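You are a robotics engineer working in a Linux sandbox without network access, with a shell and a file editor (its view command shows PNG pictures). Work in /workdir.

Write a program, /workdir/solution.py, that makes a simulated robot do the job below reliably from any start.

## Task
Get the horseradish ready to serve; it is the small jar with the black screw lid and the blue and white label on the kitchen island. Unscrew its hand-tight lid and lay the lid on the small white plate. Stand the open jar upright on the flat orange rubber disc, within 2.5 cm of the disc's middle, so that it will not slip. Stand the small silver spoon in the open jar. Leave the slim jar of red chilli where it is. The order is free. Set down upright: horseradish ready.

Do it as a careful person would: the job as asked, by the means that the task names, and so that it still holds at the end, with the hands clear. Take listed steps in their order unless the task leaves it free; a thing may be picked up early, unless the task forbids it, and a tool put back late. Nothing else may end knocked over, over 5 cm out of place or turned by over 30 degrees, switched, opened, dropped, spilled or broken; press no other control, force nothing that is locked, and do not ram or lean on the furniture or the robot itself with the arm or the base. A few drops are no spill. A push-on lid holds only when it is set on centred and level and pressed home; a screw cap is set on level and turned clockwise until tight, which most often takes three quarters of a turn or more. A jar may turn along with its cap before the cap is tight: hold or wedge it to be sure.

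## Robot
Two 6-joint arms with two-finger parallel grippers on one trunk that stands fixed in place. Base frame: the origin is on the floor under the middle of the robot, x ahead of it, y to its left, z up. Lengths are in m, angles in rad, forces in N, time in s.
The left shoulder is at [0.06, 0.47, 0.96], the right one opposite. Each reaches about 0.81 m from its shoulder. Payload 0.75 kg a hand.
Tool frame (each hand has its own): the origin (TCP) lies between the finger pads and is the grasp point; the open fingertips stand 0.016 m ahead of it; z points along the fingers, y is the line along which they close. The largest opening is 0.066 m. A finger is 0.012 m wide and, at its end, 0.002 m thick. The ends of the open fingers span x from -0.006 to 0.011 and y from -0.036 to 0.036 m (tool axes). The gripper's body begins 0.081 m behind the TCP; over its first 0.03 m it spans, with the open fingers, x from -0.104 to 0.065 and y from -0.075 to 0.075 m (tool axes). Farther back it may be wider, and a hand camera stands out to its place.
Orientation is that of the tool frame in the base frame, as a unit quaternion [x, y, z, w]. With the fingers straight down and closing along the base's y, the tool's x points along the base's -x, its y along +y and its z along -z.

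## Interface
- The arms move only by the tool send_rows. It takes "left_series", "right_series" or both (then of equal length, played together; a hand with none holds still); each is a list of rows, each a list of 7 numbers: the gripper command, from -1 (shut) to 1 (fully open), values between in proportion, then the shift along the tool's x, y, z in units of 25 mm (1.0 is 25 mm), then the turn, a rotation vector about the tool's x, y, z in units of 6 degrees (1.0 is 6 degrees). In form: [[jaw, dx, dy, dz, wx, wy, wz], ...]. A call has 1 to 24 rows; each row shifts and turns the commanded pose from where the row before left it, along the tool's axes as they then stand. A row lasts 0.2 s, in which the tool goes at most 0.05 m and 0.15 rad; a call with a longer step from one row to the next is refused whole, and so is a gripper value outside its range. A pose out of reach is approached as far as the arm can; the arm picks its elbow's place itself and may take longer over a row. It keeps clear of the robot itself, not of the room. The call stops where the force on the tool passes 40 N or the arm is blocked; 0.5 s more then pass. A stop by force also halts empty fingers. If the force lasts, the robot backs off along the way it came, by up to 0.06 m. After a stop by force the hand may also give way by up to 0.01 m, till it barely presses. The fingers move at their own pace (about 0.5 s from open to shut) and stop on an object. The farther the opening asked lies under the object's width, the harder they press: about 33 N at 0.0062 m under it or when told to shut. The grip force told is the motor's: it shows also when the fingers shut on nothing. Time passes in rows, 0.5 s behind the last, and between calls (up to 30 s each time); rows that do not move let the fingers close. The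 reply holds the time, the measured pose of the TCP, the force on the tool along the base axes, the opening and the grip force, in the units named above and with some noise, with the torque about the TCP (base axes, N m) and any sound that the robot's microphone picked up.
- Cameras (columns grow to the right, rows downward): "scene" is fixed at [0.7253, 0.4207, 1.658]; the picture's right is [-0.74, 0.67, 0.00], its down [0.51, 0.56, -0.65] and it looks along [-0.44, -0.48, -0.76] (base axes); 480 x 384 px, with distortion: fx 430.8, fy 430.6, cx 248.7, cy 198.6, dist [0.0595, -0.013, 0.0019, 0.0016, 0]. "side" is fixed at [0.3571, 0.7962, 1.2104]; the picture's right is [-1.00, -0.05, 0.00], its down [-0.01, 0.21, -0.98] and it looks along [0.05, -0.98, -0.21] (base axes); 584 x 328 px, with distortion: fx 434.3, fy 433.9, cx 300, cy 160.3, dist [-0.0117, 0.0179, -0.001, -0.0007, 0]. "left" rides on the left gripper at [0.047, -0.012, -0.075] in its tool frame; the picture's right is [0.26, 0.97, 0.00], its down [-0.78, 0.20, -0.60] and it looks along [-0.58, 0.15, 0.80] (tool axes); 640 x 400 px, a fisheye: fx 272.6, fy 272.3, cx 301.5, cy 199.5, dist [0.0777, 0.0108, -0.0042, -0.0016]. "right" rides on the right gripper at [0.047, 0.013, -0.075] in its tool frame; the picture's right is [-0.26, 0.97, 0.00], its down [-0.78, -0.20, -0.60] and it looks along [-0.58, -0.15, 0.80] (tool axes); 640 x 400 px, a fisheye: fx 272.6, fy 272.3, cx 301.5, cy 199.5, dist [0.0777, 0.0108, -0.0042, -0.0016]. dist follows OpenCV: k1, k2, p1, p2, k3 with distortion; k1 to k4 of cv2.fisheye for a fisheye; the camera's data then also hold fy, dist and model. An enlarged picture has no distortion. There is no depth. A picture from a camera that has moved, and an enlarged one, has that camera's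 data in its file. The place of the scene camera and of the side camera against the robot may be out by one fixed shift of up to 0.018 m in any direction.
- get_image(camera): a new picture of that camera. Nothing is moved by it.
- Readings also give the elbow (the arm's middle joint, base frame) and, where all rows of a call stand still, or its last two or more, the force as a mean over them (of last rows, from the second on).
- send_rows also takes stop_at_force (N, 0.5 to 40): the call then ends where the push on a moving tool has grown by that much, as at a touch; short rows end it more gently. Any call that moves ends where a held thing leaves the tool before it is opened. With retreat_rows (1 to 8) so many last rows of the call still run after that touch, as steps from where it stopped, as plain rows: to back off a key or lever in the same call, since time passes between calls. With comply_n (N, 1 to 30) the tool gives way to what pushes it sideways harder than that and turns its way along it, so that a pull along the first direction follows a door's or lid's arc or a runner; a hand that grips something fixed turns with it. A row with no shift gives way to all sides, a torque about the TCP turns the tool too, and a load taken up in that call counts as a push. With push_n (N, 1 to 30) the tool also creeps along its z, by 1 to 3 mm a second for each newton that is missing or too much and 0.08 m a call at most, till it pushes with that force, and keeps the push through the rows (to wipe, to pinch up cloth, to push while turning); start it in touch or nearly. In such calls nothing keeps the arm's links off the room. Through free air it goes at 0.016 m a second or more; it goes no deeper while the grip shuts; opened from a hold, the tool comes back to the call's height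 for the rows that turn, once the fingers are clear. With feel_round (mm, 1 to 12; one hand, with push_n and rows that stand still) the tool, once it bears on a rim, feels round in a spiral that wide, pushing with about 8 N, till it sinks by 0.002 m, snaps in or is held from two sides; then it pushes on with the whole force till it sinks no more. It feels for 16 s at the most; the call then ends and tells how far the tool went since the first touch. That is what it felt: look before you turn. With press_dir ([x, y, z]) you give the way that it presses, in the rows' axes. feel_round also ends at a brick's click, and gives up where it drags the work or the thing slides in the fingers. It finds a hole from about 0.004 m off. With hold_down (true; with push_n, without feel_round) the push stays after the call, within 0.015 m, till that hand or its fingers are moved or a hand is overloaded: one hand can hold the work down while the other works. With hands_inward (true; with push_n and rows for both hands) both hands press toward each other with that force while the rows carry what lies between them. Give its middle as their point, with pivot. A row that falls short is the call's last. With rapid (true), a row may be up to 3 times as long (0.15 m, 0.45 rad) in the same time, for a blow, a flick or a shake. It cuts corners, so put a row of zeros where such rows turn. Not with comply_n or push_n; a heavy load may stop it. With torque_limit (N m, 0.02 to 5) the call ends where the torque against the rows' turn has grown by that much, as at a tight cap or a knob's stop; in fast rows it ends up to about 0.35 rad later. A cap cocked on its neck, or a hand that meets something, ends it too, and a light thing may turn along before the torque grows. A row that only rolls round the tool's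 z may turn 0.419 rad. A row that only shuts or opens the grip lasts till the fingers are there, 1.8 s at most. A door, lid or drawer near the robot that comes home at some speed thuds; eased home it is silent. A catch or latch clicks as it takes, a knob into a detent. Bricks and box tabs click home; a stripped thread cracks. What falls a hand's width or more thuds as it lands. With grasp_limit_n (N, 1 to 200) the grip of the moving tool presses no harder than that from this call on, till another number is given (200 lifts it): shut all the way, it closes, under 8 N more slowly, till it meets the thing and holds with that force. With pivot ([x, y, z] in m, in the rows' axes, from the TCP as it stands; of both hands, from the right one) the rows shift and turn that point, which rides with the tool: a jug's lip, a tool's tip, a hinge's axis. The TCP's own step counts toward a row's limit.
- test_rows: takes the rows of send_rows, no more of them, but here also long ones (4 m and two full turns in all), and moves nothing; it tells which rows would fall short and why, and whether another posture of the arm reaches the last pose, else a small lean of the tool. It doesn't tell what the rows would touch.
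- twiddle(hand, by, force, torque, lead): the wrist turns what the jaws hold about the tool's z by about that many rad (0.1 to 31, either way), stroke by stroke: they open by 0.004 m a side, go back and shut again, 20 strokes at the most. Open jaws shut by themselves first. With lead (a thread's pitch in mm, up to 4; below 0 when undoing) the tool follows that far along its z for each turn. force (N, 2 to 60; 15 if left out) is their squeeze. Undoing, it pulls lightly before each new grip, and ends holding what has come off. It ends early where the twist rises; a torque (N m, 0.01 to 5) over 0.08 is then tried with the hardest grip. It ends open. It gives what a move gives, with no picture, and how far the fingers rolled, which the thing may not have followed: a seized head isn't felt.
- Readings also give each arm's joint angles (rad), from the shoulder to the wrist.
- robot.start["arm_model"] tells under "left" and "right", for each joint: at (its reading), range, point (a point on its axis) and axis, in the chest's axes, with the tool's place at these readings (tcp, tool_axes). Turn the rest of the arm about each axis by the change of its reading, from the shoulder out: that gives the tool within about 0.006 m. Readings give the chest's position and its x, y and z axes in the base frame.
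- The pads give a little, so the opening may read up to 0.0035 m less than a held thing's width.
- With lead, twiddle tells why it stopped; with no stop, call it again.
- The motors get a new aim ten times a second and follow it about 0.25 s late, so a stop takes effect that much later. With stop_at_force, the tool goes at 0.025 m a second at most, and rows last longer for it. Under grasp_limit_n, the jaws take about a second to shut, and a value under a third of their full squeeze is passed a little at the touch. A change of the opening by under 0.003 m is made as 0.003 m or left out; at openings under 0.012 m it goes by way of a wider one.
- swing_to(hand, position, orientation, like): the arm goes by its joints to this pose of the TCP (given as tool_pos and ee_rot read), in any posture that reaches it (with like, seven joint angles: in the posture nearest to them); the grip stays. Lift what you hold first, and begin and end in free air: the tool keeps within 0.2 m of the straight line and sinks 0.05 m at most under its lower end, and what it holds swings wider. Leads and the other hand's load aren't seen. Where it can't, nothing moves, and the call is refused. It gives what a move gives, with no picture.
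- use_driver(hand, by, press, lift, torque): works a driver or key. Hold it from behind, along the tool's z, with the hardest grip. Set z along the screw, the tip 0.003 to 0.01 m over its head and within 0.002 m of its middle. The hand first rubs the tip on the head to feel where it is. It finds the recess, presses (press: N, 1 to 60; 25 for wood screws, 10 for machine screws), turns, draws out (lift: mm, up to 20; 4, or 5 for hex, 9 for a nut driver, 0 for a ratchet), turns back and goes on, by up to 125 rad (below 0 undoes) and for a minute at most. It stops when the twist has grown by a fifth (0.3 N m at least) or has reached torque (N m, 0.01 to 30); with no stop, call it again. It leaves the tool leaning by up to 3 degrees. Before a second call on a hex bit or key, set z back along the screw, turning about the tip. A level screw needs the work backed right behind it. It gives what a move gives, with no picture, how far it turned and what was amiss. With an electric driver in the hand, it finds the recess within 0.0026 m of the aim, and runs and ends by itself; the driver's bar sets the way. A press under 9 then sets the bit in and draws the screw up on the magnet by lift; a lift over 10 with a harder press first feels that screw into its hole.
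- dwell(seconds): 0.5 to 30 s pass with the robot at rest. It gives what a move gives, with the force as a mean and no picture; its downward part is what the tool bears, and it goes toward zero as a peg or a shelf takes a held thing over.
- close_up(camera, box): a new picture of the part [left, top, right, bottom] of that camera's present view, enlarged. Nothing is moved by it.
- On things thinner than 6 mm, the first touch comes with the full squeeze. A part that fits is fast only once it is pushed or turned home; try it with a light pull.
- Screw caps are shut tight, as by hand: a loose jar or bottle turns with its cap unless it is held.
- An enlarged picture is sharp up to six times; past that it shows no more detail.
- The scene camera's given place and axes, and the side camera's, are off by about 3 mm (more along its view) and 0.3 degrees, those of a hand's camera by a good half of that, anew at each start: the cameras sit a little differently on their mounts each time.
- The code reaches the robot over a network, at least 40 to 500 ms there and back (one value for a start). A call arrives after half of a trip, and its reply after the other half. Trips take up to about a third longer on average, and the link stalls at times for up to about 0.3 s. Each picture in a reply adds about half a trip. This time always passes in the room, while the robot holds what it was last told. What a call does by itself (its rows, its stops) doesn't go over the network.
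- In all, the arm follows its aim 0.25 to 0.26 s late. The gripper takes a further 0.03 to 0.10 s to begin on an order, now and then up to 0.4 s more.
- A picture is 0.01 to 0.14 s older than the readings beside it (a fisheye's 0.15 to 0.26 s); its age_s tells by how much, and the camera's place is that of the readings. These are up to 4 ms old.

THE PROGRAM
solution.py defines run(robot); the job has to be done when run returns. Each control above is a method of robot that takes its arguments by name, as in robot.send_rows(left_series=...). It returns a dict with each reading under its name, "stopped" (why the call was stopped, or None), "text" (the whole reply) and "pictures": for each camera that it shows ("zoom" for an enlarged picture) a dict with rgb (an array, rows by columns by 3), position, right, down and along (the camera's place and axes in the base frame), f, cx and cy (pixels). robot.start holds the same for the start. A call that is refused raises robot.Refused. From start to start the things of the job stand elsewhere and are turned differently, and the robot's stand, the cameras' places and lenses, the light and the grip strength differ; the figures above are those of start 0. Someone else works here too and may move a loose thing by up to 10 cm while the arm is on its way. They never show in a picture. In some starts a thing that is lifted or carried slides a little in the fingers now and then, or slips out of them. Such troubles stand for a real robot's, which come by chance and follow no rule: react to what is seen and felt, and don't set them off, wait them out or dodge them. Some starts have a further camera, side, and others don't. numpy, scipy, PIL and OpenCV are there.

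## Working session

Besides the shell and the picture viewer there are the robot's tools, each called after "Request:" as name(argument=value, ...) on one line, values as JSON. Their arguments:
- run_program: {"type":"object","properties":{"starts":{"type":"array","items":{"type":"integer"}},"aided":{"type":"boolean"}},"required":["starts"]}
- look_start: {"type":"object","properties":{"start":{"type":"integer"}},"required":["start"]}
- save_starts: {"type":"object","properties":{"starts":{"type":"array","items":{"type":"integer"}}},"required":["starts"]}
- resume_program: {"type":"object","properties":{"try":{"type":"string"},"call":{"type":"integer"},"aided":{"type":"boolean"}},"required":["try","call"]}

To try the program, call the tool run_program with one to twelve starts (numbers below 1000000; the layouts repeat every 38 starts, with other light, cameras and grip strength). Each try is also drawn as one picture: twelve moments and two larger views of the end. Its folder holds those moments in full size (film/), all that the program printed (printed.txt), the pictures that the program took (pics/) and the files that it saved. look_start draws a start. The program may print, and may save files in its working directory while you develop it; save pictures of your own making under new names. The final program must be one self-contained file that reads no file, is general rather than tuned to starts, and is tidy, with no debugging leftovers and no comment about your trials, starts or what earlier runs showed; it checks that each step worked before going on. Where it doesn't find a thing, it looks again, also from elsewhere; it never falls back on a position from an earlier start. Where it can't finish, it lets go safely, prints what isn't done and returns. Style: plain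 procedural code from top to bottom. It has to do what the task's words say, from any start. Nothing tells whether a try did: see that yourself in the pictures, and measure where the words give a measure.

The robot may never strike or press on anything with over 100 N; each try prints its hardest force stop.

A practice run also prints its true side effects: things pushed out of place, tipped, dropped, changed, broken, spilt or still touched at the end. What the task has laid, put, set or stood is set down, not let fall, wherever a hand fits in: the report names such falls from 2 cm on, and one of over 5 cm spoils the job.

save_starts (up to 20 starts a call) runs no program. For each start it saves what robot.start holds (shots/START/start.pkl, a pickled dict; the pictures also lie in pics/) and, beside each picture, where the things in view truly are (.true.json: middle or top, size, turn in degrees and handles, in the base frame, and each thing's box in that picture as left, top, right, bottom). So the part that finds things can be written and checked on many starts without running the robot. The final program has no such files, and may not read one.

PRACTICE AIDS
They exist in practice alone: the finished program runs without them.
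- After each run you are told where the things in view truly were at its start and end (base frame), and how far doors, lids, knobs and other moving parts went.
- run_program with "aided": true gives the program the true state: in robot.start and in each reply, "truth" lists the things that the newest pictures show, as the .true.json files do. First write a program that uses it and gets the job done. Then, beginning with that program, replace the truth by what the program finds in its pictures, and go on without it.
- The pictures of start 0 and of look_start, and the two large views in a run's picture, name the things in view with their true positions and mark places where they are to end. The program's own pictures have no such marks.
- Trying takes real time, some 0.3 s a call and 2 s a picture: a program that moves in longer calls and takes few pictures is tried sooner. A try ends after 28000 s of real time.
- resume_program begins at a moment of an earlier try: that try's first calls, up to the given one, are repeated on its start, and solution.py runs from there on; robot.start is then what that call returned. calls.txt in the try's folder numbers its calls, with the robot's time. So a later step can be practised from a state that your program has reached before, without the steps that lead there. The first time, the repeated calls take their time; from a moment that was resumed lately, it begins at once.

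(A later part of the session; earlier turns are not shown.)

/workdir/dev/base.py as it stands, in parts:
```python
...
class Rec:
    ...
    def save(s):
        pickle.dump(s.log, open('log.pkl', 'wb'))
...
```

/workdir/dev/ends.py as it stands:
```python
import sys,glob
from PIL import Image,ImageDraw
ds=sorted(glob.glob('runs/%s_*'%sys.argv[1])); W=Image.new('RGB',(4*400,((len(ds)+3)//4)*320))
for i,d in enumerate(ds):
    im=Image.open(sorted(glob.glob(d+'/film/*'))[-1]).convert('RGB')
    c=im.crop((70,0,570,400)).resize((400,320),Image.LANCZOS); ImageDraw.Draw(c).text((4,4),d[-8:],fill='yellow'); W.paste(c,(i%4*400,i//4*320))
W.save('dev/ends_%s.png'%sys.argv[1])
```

Request:
run_program(starts=[236,237,1013,5821,20477,73310,148902,333777,480261,612045,777123,951608], aided=false)

```text
start 236: the program ran to its end; ended at 288 s after 130 calls; force stops 0; side effects: none; picture: runs/019_start236/film.png
truly, at the start (base frame, m): horseradish jar middle [0.42, -0.1, 0.943], turned 180.0 degrees; rubber jar ring middle [0.599, 0.127, 0.901], turned 88.0 degrees; coffee spoon middle [0.47, 0.19, 0.903], turned -90.0 degrees; mustard jar top [0.42, -0.1, 0.904], turned 180.0 degrees; lid middle [0.42, -0.1, 0.983], turned 180.0 degrees; small plate middle [0.49, -0.24, 0.911], turned 180.0 degrees
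truly, at the end (base frame, m): horseradish jar middle [0.6, 0.13, 0.946], turned -175.0 degrees; rubber jar ring middle [0.599, 0.127, 0.901], turned 88.0 degrees; coffee spoon middle [0.605, 0.117, 0.973], turned 110.0 degrees; mustard jar top [0.6, 0.13, 0.907], turned -175.0 degrees; lid middle [0.492, -0.235, 0.911], turned 117.0 degrees; small plate middle [0.491, -0.24, 0.911], turned -180.0 degrees; herb jar middle [0.7, 0.1, 0.942], turned 180.0 degrees
truly, parts that move: right stool seat slides from 0 (shut) to 140 (open) mm: 135 at the start, 135 to 135 on the way, 135 at the end

start 237: the program ran to its end; ended at 447 s after 172 calls; force stops 0; side effects: none; picture: runs/019_start237/film.png
truly, at the start (base frame, m): horseradish jar middle [0.52, -0.1, 0.943], turned -180.0 degrees; rubber jar ring middle [0.63, 0.008, 0.901], turned 163.0 degrees; coffee spoon middle [0.57, 0.19, 0.903], turned -90.0 degrees; mustard jar top [0.52, -0.1, 0.904], turned -180.0 degrees; lid middle [0.52, -0.1, 0.983], turned 180.0 degrees; small plate middle [0.59, -0.24, 0.911], turned -180.0 degrees
truly, at the end (base frame, m): horseradish jar middle [0.632, 0.008, 0.946], turned -156.0 degrees; rubber jar ring middle [0.63, 0.008, 0.901], turned 163.0 degrees; coffee spoon middle [0.647, 0.008, 0.974], turned -121.0 degrees; mustard jar top [0.632, 0.008, 0.907], turned -156.0 degrees; lid middle [0.592, -0.241, 0.911], turned 106.0 degrees; small plate middle [0.59, -0.24, 0.911], turned 180.0 degrees
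truly, parts that move: right stool seat slides from 0 (shut) to 140 (open) mm: 135 at the start, 135 to 135 on the way, 135 at the end

start 1013: the program ran to its end; ended at 332 s after 143 calls; force stops 0; side effects: none; picture: runs/019_start1013/film.png
truly, at the start (base frame, m): horseradish jar middle [0.42, -0.1, 0.943], turned -180.0 degrees; rubber jar ring middle [0.554, -0.056, 0.901], turned 37.0 degrees; coffee spoon middle [0.47, 0.19, 0.903], turned -90.0 degrees; mustard jar top [0.42, -0.1, 0.904], turned -180.0 degrees; lid middle [0.42, -0.1, 0.983], turned 180.0 degrees; small plate middle [0.49, -0.24, 0.911], turned -180.0 degrees
truly, at the end (base frame, m): horseradish jar middle [0.555, -0.056, 0.946], turned -154.0 degrees; rubber jar ring middle [0.554, -0.056, 0.901], turned 37.0 degrees; coffee spoon middle [0.557, -0.07, 0.974], turned 50.0 degrees; mustard jar top [0.555, -0.056, 0.907], turned -154.0 degrees; lid middle [0.489, -0.24, 0.911], turned 114.0 degrees; small plate middle [0.491, -0.239, 0.911], turned 180.0 degrees; herb jar middle [0.7, 0.1, 0.942], turned -180.0 degrees
truly, parts that move: right stool seat slides from 0 (shut) to 140 (open) mm: 135 at the start, 135 to 135 on the way, 135 at the end

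start 5821: the program ran to its end; ended at 314 s after 143 calls; force stops 0; side effects: none; picture: runs/019_start5821/film.png
truly, at the start (base frame, m): horseradish jar middle [0.42, -0.1, 0.943], turned 180.0 degrees; rubber jar ring middle [0.432, 0.005, 0.901], turned -25.0 degrees; coffee spoon middle [0.47, 0.19, 0.903], turned -90.0 degrees; mustard jar top [0.42, -0.1, 0.904], turned 180.0 degrees; lid middle [0.42, -0.1, 0.983], turned 180.0 degrees; small plate middle [0.49, -0.24, 0.911], turned 180.0 degrees
truly, at the end (base frame, m): horseradish jar middle [0.433, 0.005, 0.946], turned 177.0 degrees; rubber jar ring middle [0.432, 0.005, 0.901], turned -25.0 degrees; coffee spoon middle [0.436, -0.009, 0.973], turned 103.0 degrees; mustard jar top [0.433, 0.005, 0.907], turned 177.0 degrees; lid middle [0.493, -0.239, 0.911], turned 119.0 degrees; small plate middle [0.492, -0.239, 0.911], turned 180.0 degrees; herb jar middle [0.7, 0.1, 0.942], turned 180.0 degrees
truly, parts that move: right stool seat slides from 0 (shut) to 140 (open) mm: 135 at the start, 135 to 135 on the way, 135 at the end

start 20477: the program ran to its end; ended at 292 s after 131 calls; force stops 0; side effects: none; picture: runs/019_start20477/film.png
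truly, at the start (base frame, m): horseradish jar middle [0.42, -0.1, 0.943], turned 180.0 degrees; rubber jar ring middle [0.59, 0.051, 0.901], turned 21.0 degrees; coffee spoon middle [0.47, 0.19, 0.903], turned -90.0 degrees; mustard jar top [0.42, -0.1, 0.904], turned 180.0 degrees; lid middle [0.42, -0.1, 0.983], turned 180.0 degrees; small plate middle [0.49, -0.24, 0.911], turned 180.0 degrees
truly, at the end (base frame, m): horseradish jar middle [0.592, 0.052, 0.946], turned -170.0 degrees; rubber jar ring middle [0.59, 0.051, 0.901], turned 21.0 degrees; coffee spoon middle [0.6, 0.04, 0.973], turned 135.0 degrees; mustard jar top [0.592, 0.052, 0.907], turned -170.0 degrees; lid middle [0.49, -0.234, 0.911], turned 117.0 degrees; small plate middle [0.489, -0.239, 0.911], turned 180.0 degrees; herb jar middle [0.7, 0.1, 0.942], turned 180.0 degrees
truly, parts that move: right stool seat slides from 0 (shut) to 140 (open) mm: 135 at the start, 135 to 135 on the way, 135 at the end

start 73310: the program ran to its end; ended at 279 s after 122 calls; force stops 0; side effects: none; picture: runs/019_start73310/film.png
truly, at the start (base frame, m): horseradish jar middle [0.42, -0.1, 0.943], turned 180.0 degrees; rubber jar ring middle [0.599, 0.127, 0.901], turned 88.0 degrees; coffee spoon middle [0.47, 0.19, 0.903], turned -90.0 degrees; mustard jar top [0.42, -0.1, 0.904], turned 180.0 degrees; lid middle [0.42, -0.1, 0.983], turned 180.0 degrees; small plate middle [0.49, -0.24, 0.911], turned 180.0 degrees
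truly, at the end (base frame, m): horseradish jar middle [0.601, 0.125, 0.946], turned -175.0 degrees; rubber jar ring middle [0.599, 0.127, 0.901], turned 88.0 degrees; coffee spoon middle [0.603, 0.12, 0.967], turned 120.0 degrees; mustard jar top [0.601, 0.125, 0.907], turned -175.0 degrees; lid middle [0.493, -0.237, 0.911], turned 121.0 degrees; small plate middle [0.49, -0.24, 0.911], turned -180.0 degrees; herb jar middle [0.7, 0.1, 0.942], turned 180.0 degrees
truly, parts that move: right stool seat slides from 0 (shut) to 140 (open) mm: 135 at the start, 135 to 135 on the way, 135 at the end

start 148902: the program ran to its end; ended at 339 s after 158 calls; force stops 0; side effects: none; picture: runs/019_start148902/film.png
truly, at the start (base frame, m): horseradish jar middle [0.42, -0.1, 0.943], turned -180.0 degrees; rubber jar ring middle [0.572, 0.112, 0.901], turned -106.0 degrees; coffee spoon middle [0.47, 0.19, 0.903], turned -90.0 degrees; mustard jar top [0.42, -0.1, 0.904], turned -180.0 degrees; lid middle [0.42, -0.1, 0.983], turned 180.0 degrees; small plate middle [0.49, -0.24, 0.911], turned -180.0 degrees
truly, at the end (base frame, m): horseradish jar middle [0.572, 0.112, 0.946], turned -180.0 degrees; rubber jar ring middle [0.572, 0.112, 0.901], turned -106.0 degrees; coffee spoon middle [0.574, 0.108, 0.966], turned 122.0 degrees; mustard jar top [0.572, 0.112, 0.907], turned -180.0 degrees; lid middle [0.492, -0.239, 0.911], turned 119.0 degrees; small plate middle [0.491, -0.239, 0.911], turned -180.0 degrees; herb jar middle [0.7, 0.1, 0.942], turned -180.0 degrees
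truly, parts that move: right stool seat slides from 0 (shut) to 140 (open) mm: 135 at the start, 135 to 135 on the way, 135 at the end

start 333777: the program ran to its end; ended at 350 s after 149 calls; force stops 0; side effects: none; picture: runs/019_start333777/film.png
truly, at the start (base frame, m): horseradish jar middle [0.42, -0.05, 0.943], turned 180.0 degrees; rubber jar ring middle [0.425, 0.081, 0.901], turned -13.0 degrees; coffee spoon middle [0.47, 0.24, 0.903], turned -90.0 degrees; mustard jar top [0.42, -0.05, 0.904], turned 180.0 degrees; lid middle [0.42, -0.05, 0.983], turned 180.0 degrees; small plate middle [0.49, -0.19, 0.911], turned 180.0 degrees
truly, at the end (base frame, m): horseradish jar middle [0.427, 0.08, 0.946], turned -155.0 degrees; rubber jar ring middle [0.425, 0.081, 0.901], turned -13.0 degrees; coffee spoon middle [0.436, 0.069, 0.974], turned 157.0 degrees; mustard jar top [0.427, 0.08, 0.907], turned -155.0 degrees; lid middle [0.495, -0.184, 0.911], turned 118.0 degrees; small plate middle [0.492, -0.189, 0.911], turned -180.0 degrees; herb jar middle [0.7, 0.15, 0.942], turned 180.0 degrees
truly, parts that move: right stool seat slides from 0 (shut) to 140 (open) mm: 135 at the start, 135 to 135 on the way, 135 at the end

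start 480261: the program ran to its end; ended at 353 s after 153 calls; force stops 0; side effects: none; picture: runs/019_start480261/film.png
truly, at the start (base frame, m): horseradish jar middle [0.42, 0.0, 0.943], turned -180.0 degrees; rubber jar ring middle [0.567, 0.072, 0.901], turned -121.0 degrees; coffee spoon middle [0.47, 0.29, 0.903], turned -90.0 degrees; mustard jar top [0.42, 0.0, 0.904], turned -180.0 degrees; lid middle [0.42, 0.0, 0.983], turned 180.0 degrees; small plate middle [0.49, -0.14, 0.911], turned -180.0 degrees; herb jar middle [0.7, 0.2, 0.942], turned -180.0 degrees
truly, at the end (base frame, m): horseradish jar middle [0.568, 0.075, 0.946], turned -155.0 degrees; rubber jar ring middle [0.567, 0.072, 0.901], turned -121.0 degrees; coffee spoon middle [0.577, 0.063, 0.974], turned 106.0 degrees; mustard jar top [0.568, 0.075, 0.907], turned -155.0 degrees; lid middle [0.49, -0.139, 0.911], turned 120.0 degrees; small plate middle [0.491, -0.14, 0.911], turned 180.0 degrees; herb jar middle [0.7, 0.2, 0.942], turned -180.0 degrees
truly, parts that move: right stool seat slides from 0 (shut) to 140 (open) mm: 135 at the start, 135 to 135 on the way, 135 at the end

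start 612045: the program ran to its end; ended at 346 s after 129 calls; force stops 0; side effects: none; picture: runs/019_start612045/film.png
truly, at the start (base frame, m): horseradish jar middle [0.42, 0.0, 0.943], turned -180.0 degrees; rubber jar ring middle [0.567, 0.072, 0.901], turned -121.0 degrees; coffee spoon middle [0.47, 0.29, 0.903], turned -90.0 degrees; mustard jar top [0.42, 0.0, 0.904], turned -180.0 degrees; lid middle [0.42, 0.0, 0.983], turned 180.0 degrees; small plate middle [0.49, -0.14, 0.911], turned -180.0 degrees
truly, at the end (base frame, m): horseradish jar middle [0.567, 0.071, 0.946], turned -158.0 degrees; rubber jar ring middle [0.567, 0.072, 0.901], turned -121.0 degrees; coffee spoon middle [0.574, 0.059, 0.974], turned 131.0 degrees; mustard jar top [0.567, 0.071, 0.907], turned -158.0 degrees; lid middle [0.492, -0.137, 0.911], turned 119.0 degrees; small plate middle [0.491, -0.139, 0.911], turned 180.0 degrees; herb jar middle [0.7, 0.2, 0.942], turned -180.0 degrees
truly, parts that move: right stool seat slides from 0 (shut) to 140 (open) mm: 135 at the start, 135 to 135 on the way, 135 at the end

start 777123: the program ran to its end; ended at 308 s after 137 calls; force stops 0; side effects: none; picture: runs/019_start777123/film.png
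truly, at the start (base frame, m): horseradish jar middle [0.42, -0.05, 0.943], turned 180.0 degrees; rubber jar ring middle [0.425, 0.081, 0.901], turned -13.0 degrees; coffee spoon middle [0.47, 0.24, 0.903], turned -90.0 degrees; mustard jar top [0.42, -0.05, 0.904], turned 180.0 degrees; lid middle [0.42, -0.05, 0.983], turned 180.0 degrees; small plate middle [0.49, -0.19, 0.911], turned 180.0 degrees; herb jar middle [0.7, 0.15, 0.942], turned 180.0 degrees
truly, at the end (base frame, m): horseradish jar middle [0.426, 0.079, 0.946], turned -180.0 degrees; rubber jar ring middle [0.425, 0.081, 0.901], turned -13.0 degrees; coffee spoon middle [0.434, 0.068, 0.974], turned 139.0 degrees; mustard jar top [0.426, 0.079, 0.907], turned -180.0 degrees; lid middle [0.493, -0.182, 0.911], turned 120.0 degrees; small plate middle [0.49, -0.19, 0.911], turned 180.0 degrees; herb jar middle [0.7, 0.15, 0.942], turned 180.0 degrees
truly, parts that move: right stool seat slides from 0 (shut) to 140 (open) mm: 135 at the start, 135 to 135 on the way, 135 at the end

start 951608: the program ran to its end; ended at 360 s after 143 calls; force stops 0; side effects: none; picture: runs/019_start951608/film.png
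truly, at the start (base frame, m): horseradish jar middle [0.42, -0.1, 0.943], turned -180.0 degrees; rubber jar ring middle [0.439, 0.031, 0.901], turned 3.0 degrees; coffee spoon middle [0.47, 0.19, 0.903], turned -90.0 degrees; mustard jar top [0.42, -0.1, 0.904], turned -180.0 degrees; lid middle [0.42, -0.1, 0.983], turned 180.0 degrees; small plate middle [0.49, -0.24, 0.911], turned -180.0 degrees
truly, at the end (base frame, m): horseradish jar middle [0.439, 0.032, 0.946], turned -176.0 degrees; rubber jar ring middle [0.439, 0.031, 0.901], turned 3.0 degrees; coffee spoon middle [0.446, 0.02, 0.974], turned 127.0 degrees; mustard jar top [0.439, 0.032, 0.907], turned -176.0 degrees; lid middle [0.49, -0.235, 0.911], turned 119.0 degrees; small plate middle [0.491, -0.239, 0.911], turned 180.0 degrees; herb jar middle [0.7, 0.1, 0.942], turned -180.0 degrees
truly, parts that move: right stool seat slides from 0 (shut) to 140 (open) mm: 135 at the start, 135 to 135 on the way, 135 at the end
```

```bash
cd /workdir; python3 dev/ends.py 019; echo "printed lines: $(cat runs/01[6-9]_*/printed.txt | grep -c .)"; grep -l . runs/01[6-9]_*/printed.txt; for d in runs/01[6-9]_*; do cmp -s $d/solution.py solution.py || echo differs $d; done; cmp solution.py dev/clean.py && echo same-as-src; grep -nE "open\(|pickle|truth|import |print\(|INJECT|RESUME|sleep" solution.py; wc -l solution.py; tail -5 runs/019_start237/calls.txt | cut -c1-200
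```

```text
printed lines: 0
same-as-src
12:import cv2
13:import numpy as np
14:from scipy.ndimage import gaussian_filter1d, map_coordinates
15:from scipy.spatial.transform import Rotation
1326:        print("Cannot go on:", trouble)
1330:            print(f"Not done: the {name} is not {'in' if name == 'spoon' else 'on'} the {GOAL[name]}.")
1330 solution.py
168 434.8 s send_rows
169 435.2 s get_image
170 443.0 s send_rows
171 446.5 s send_rows
172 447.0 s get_image
```

View /workdir/dev/ends_019.png

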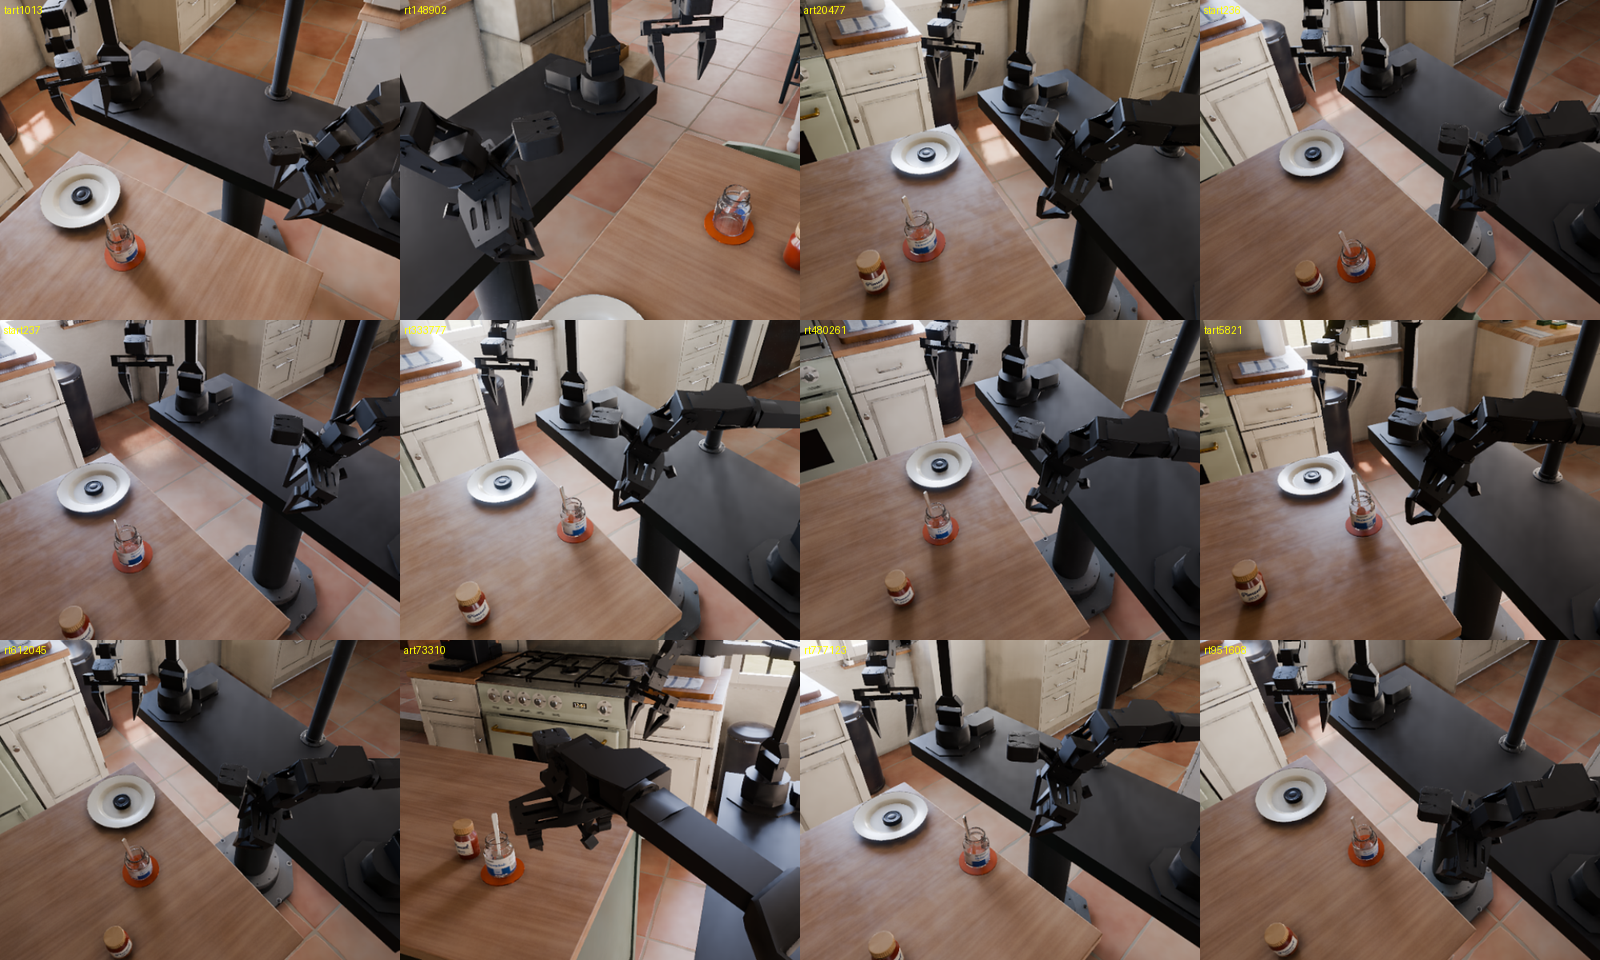

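```bash
cd /workdir; python3 dev/ends.py 017; python3 dev/ends.py 018; python3 -c "
from PIL import Image
im=Image.open('runs/019_start148902/film.png'); im.crop((0,600,1280,1000)).save('dev/end_148902.png')"
```

```text
(no output)
```

View /workdir/dev/end_148902.png

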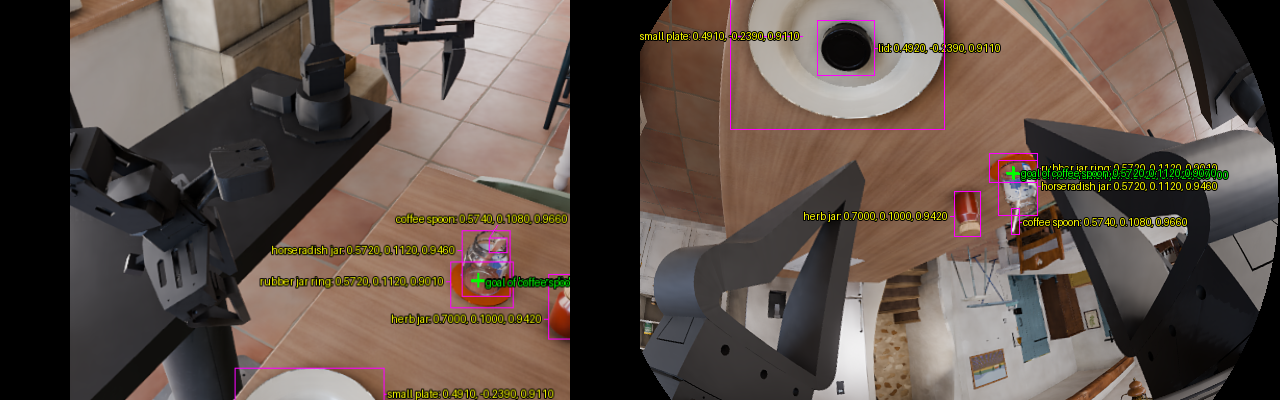

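View /workdir/dev/ends_017.png

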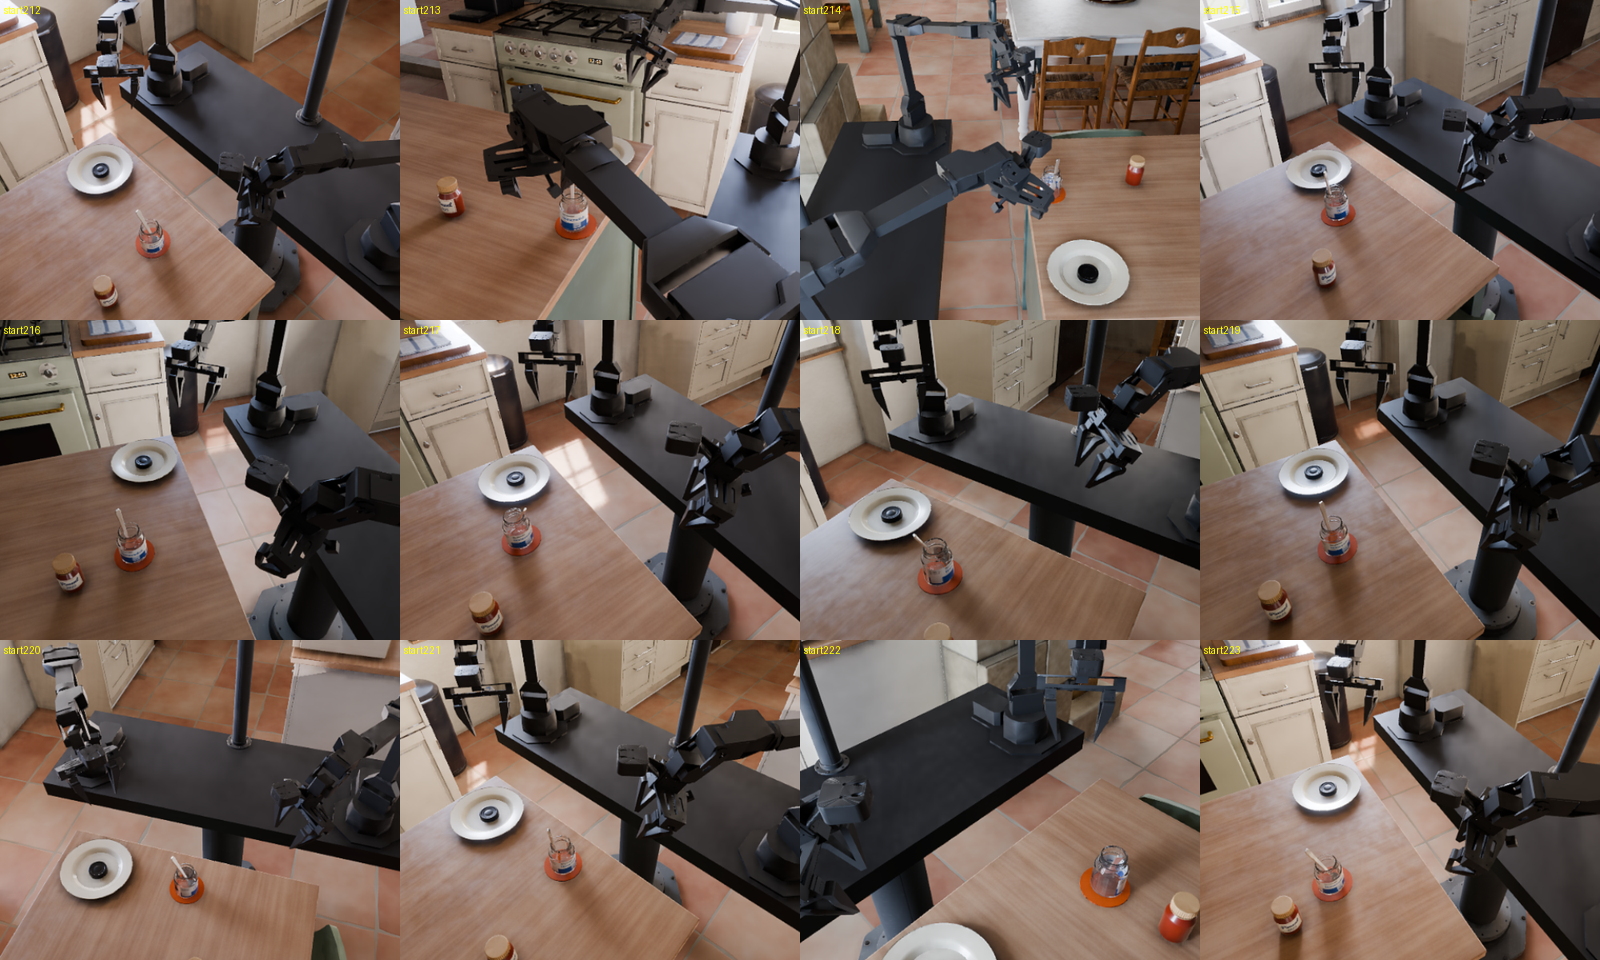

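View /workdir/dev/ends_018.png

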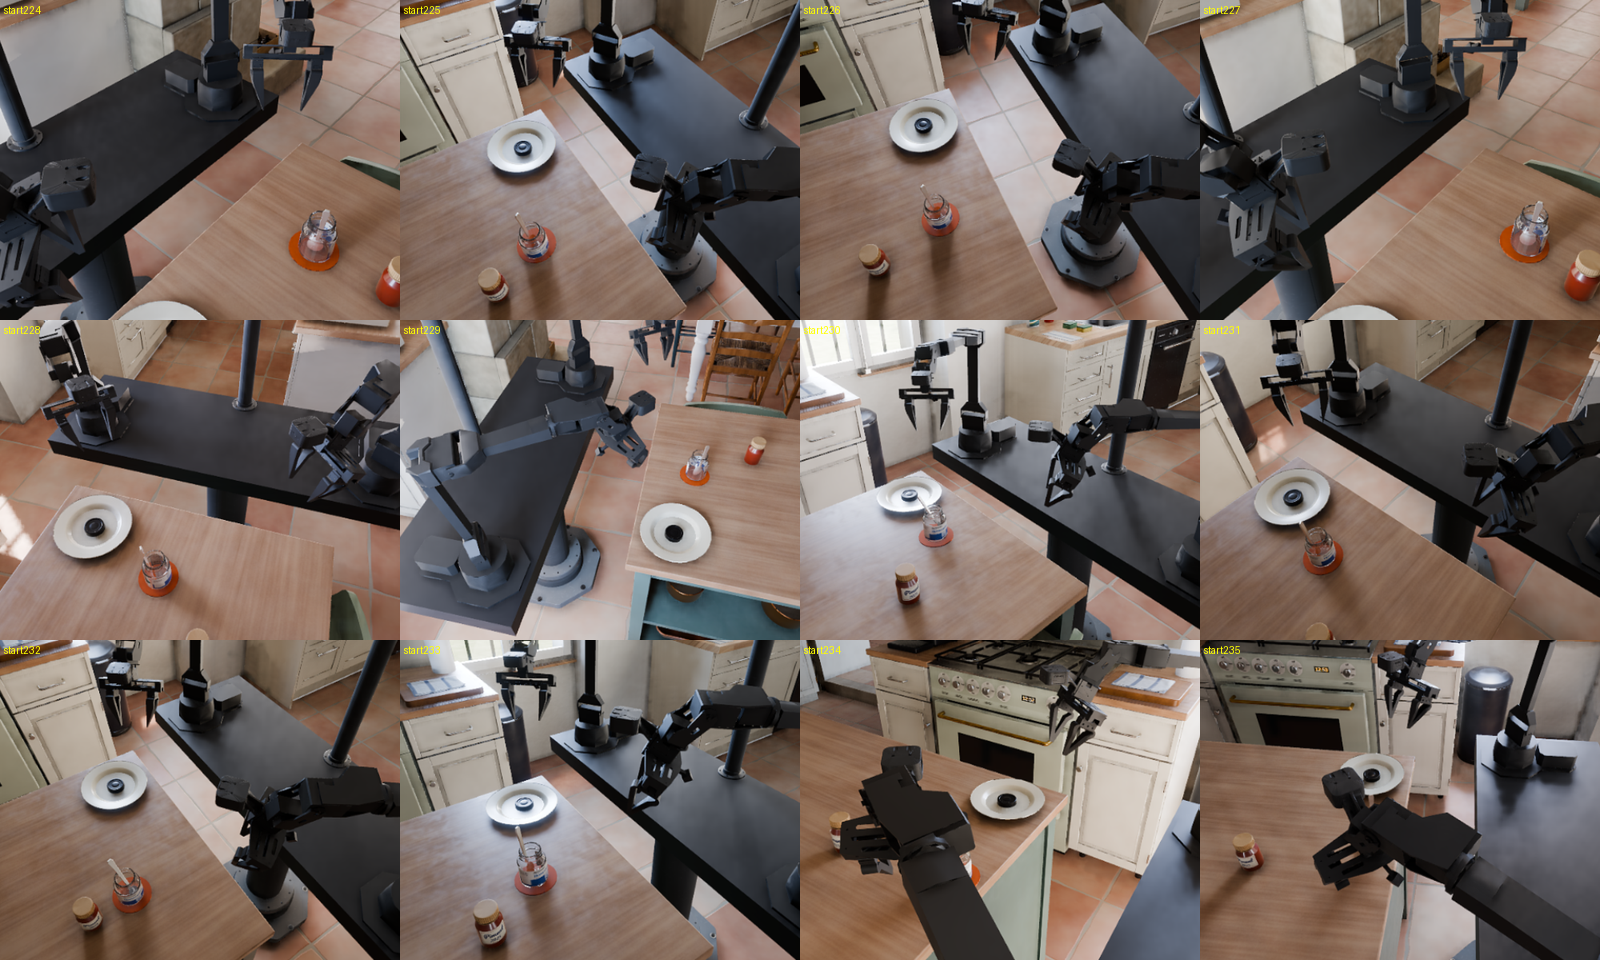

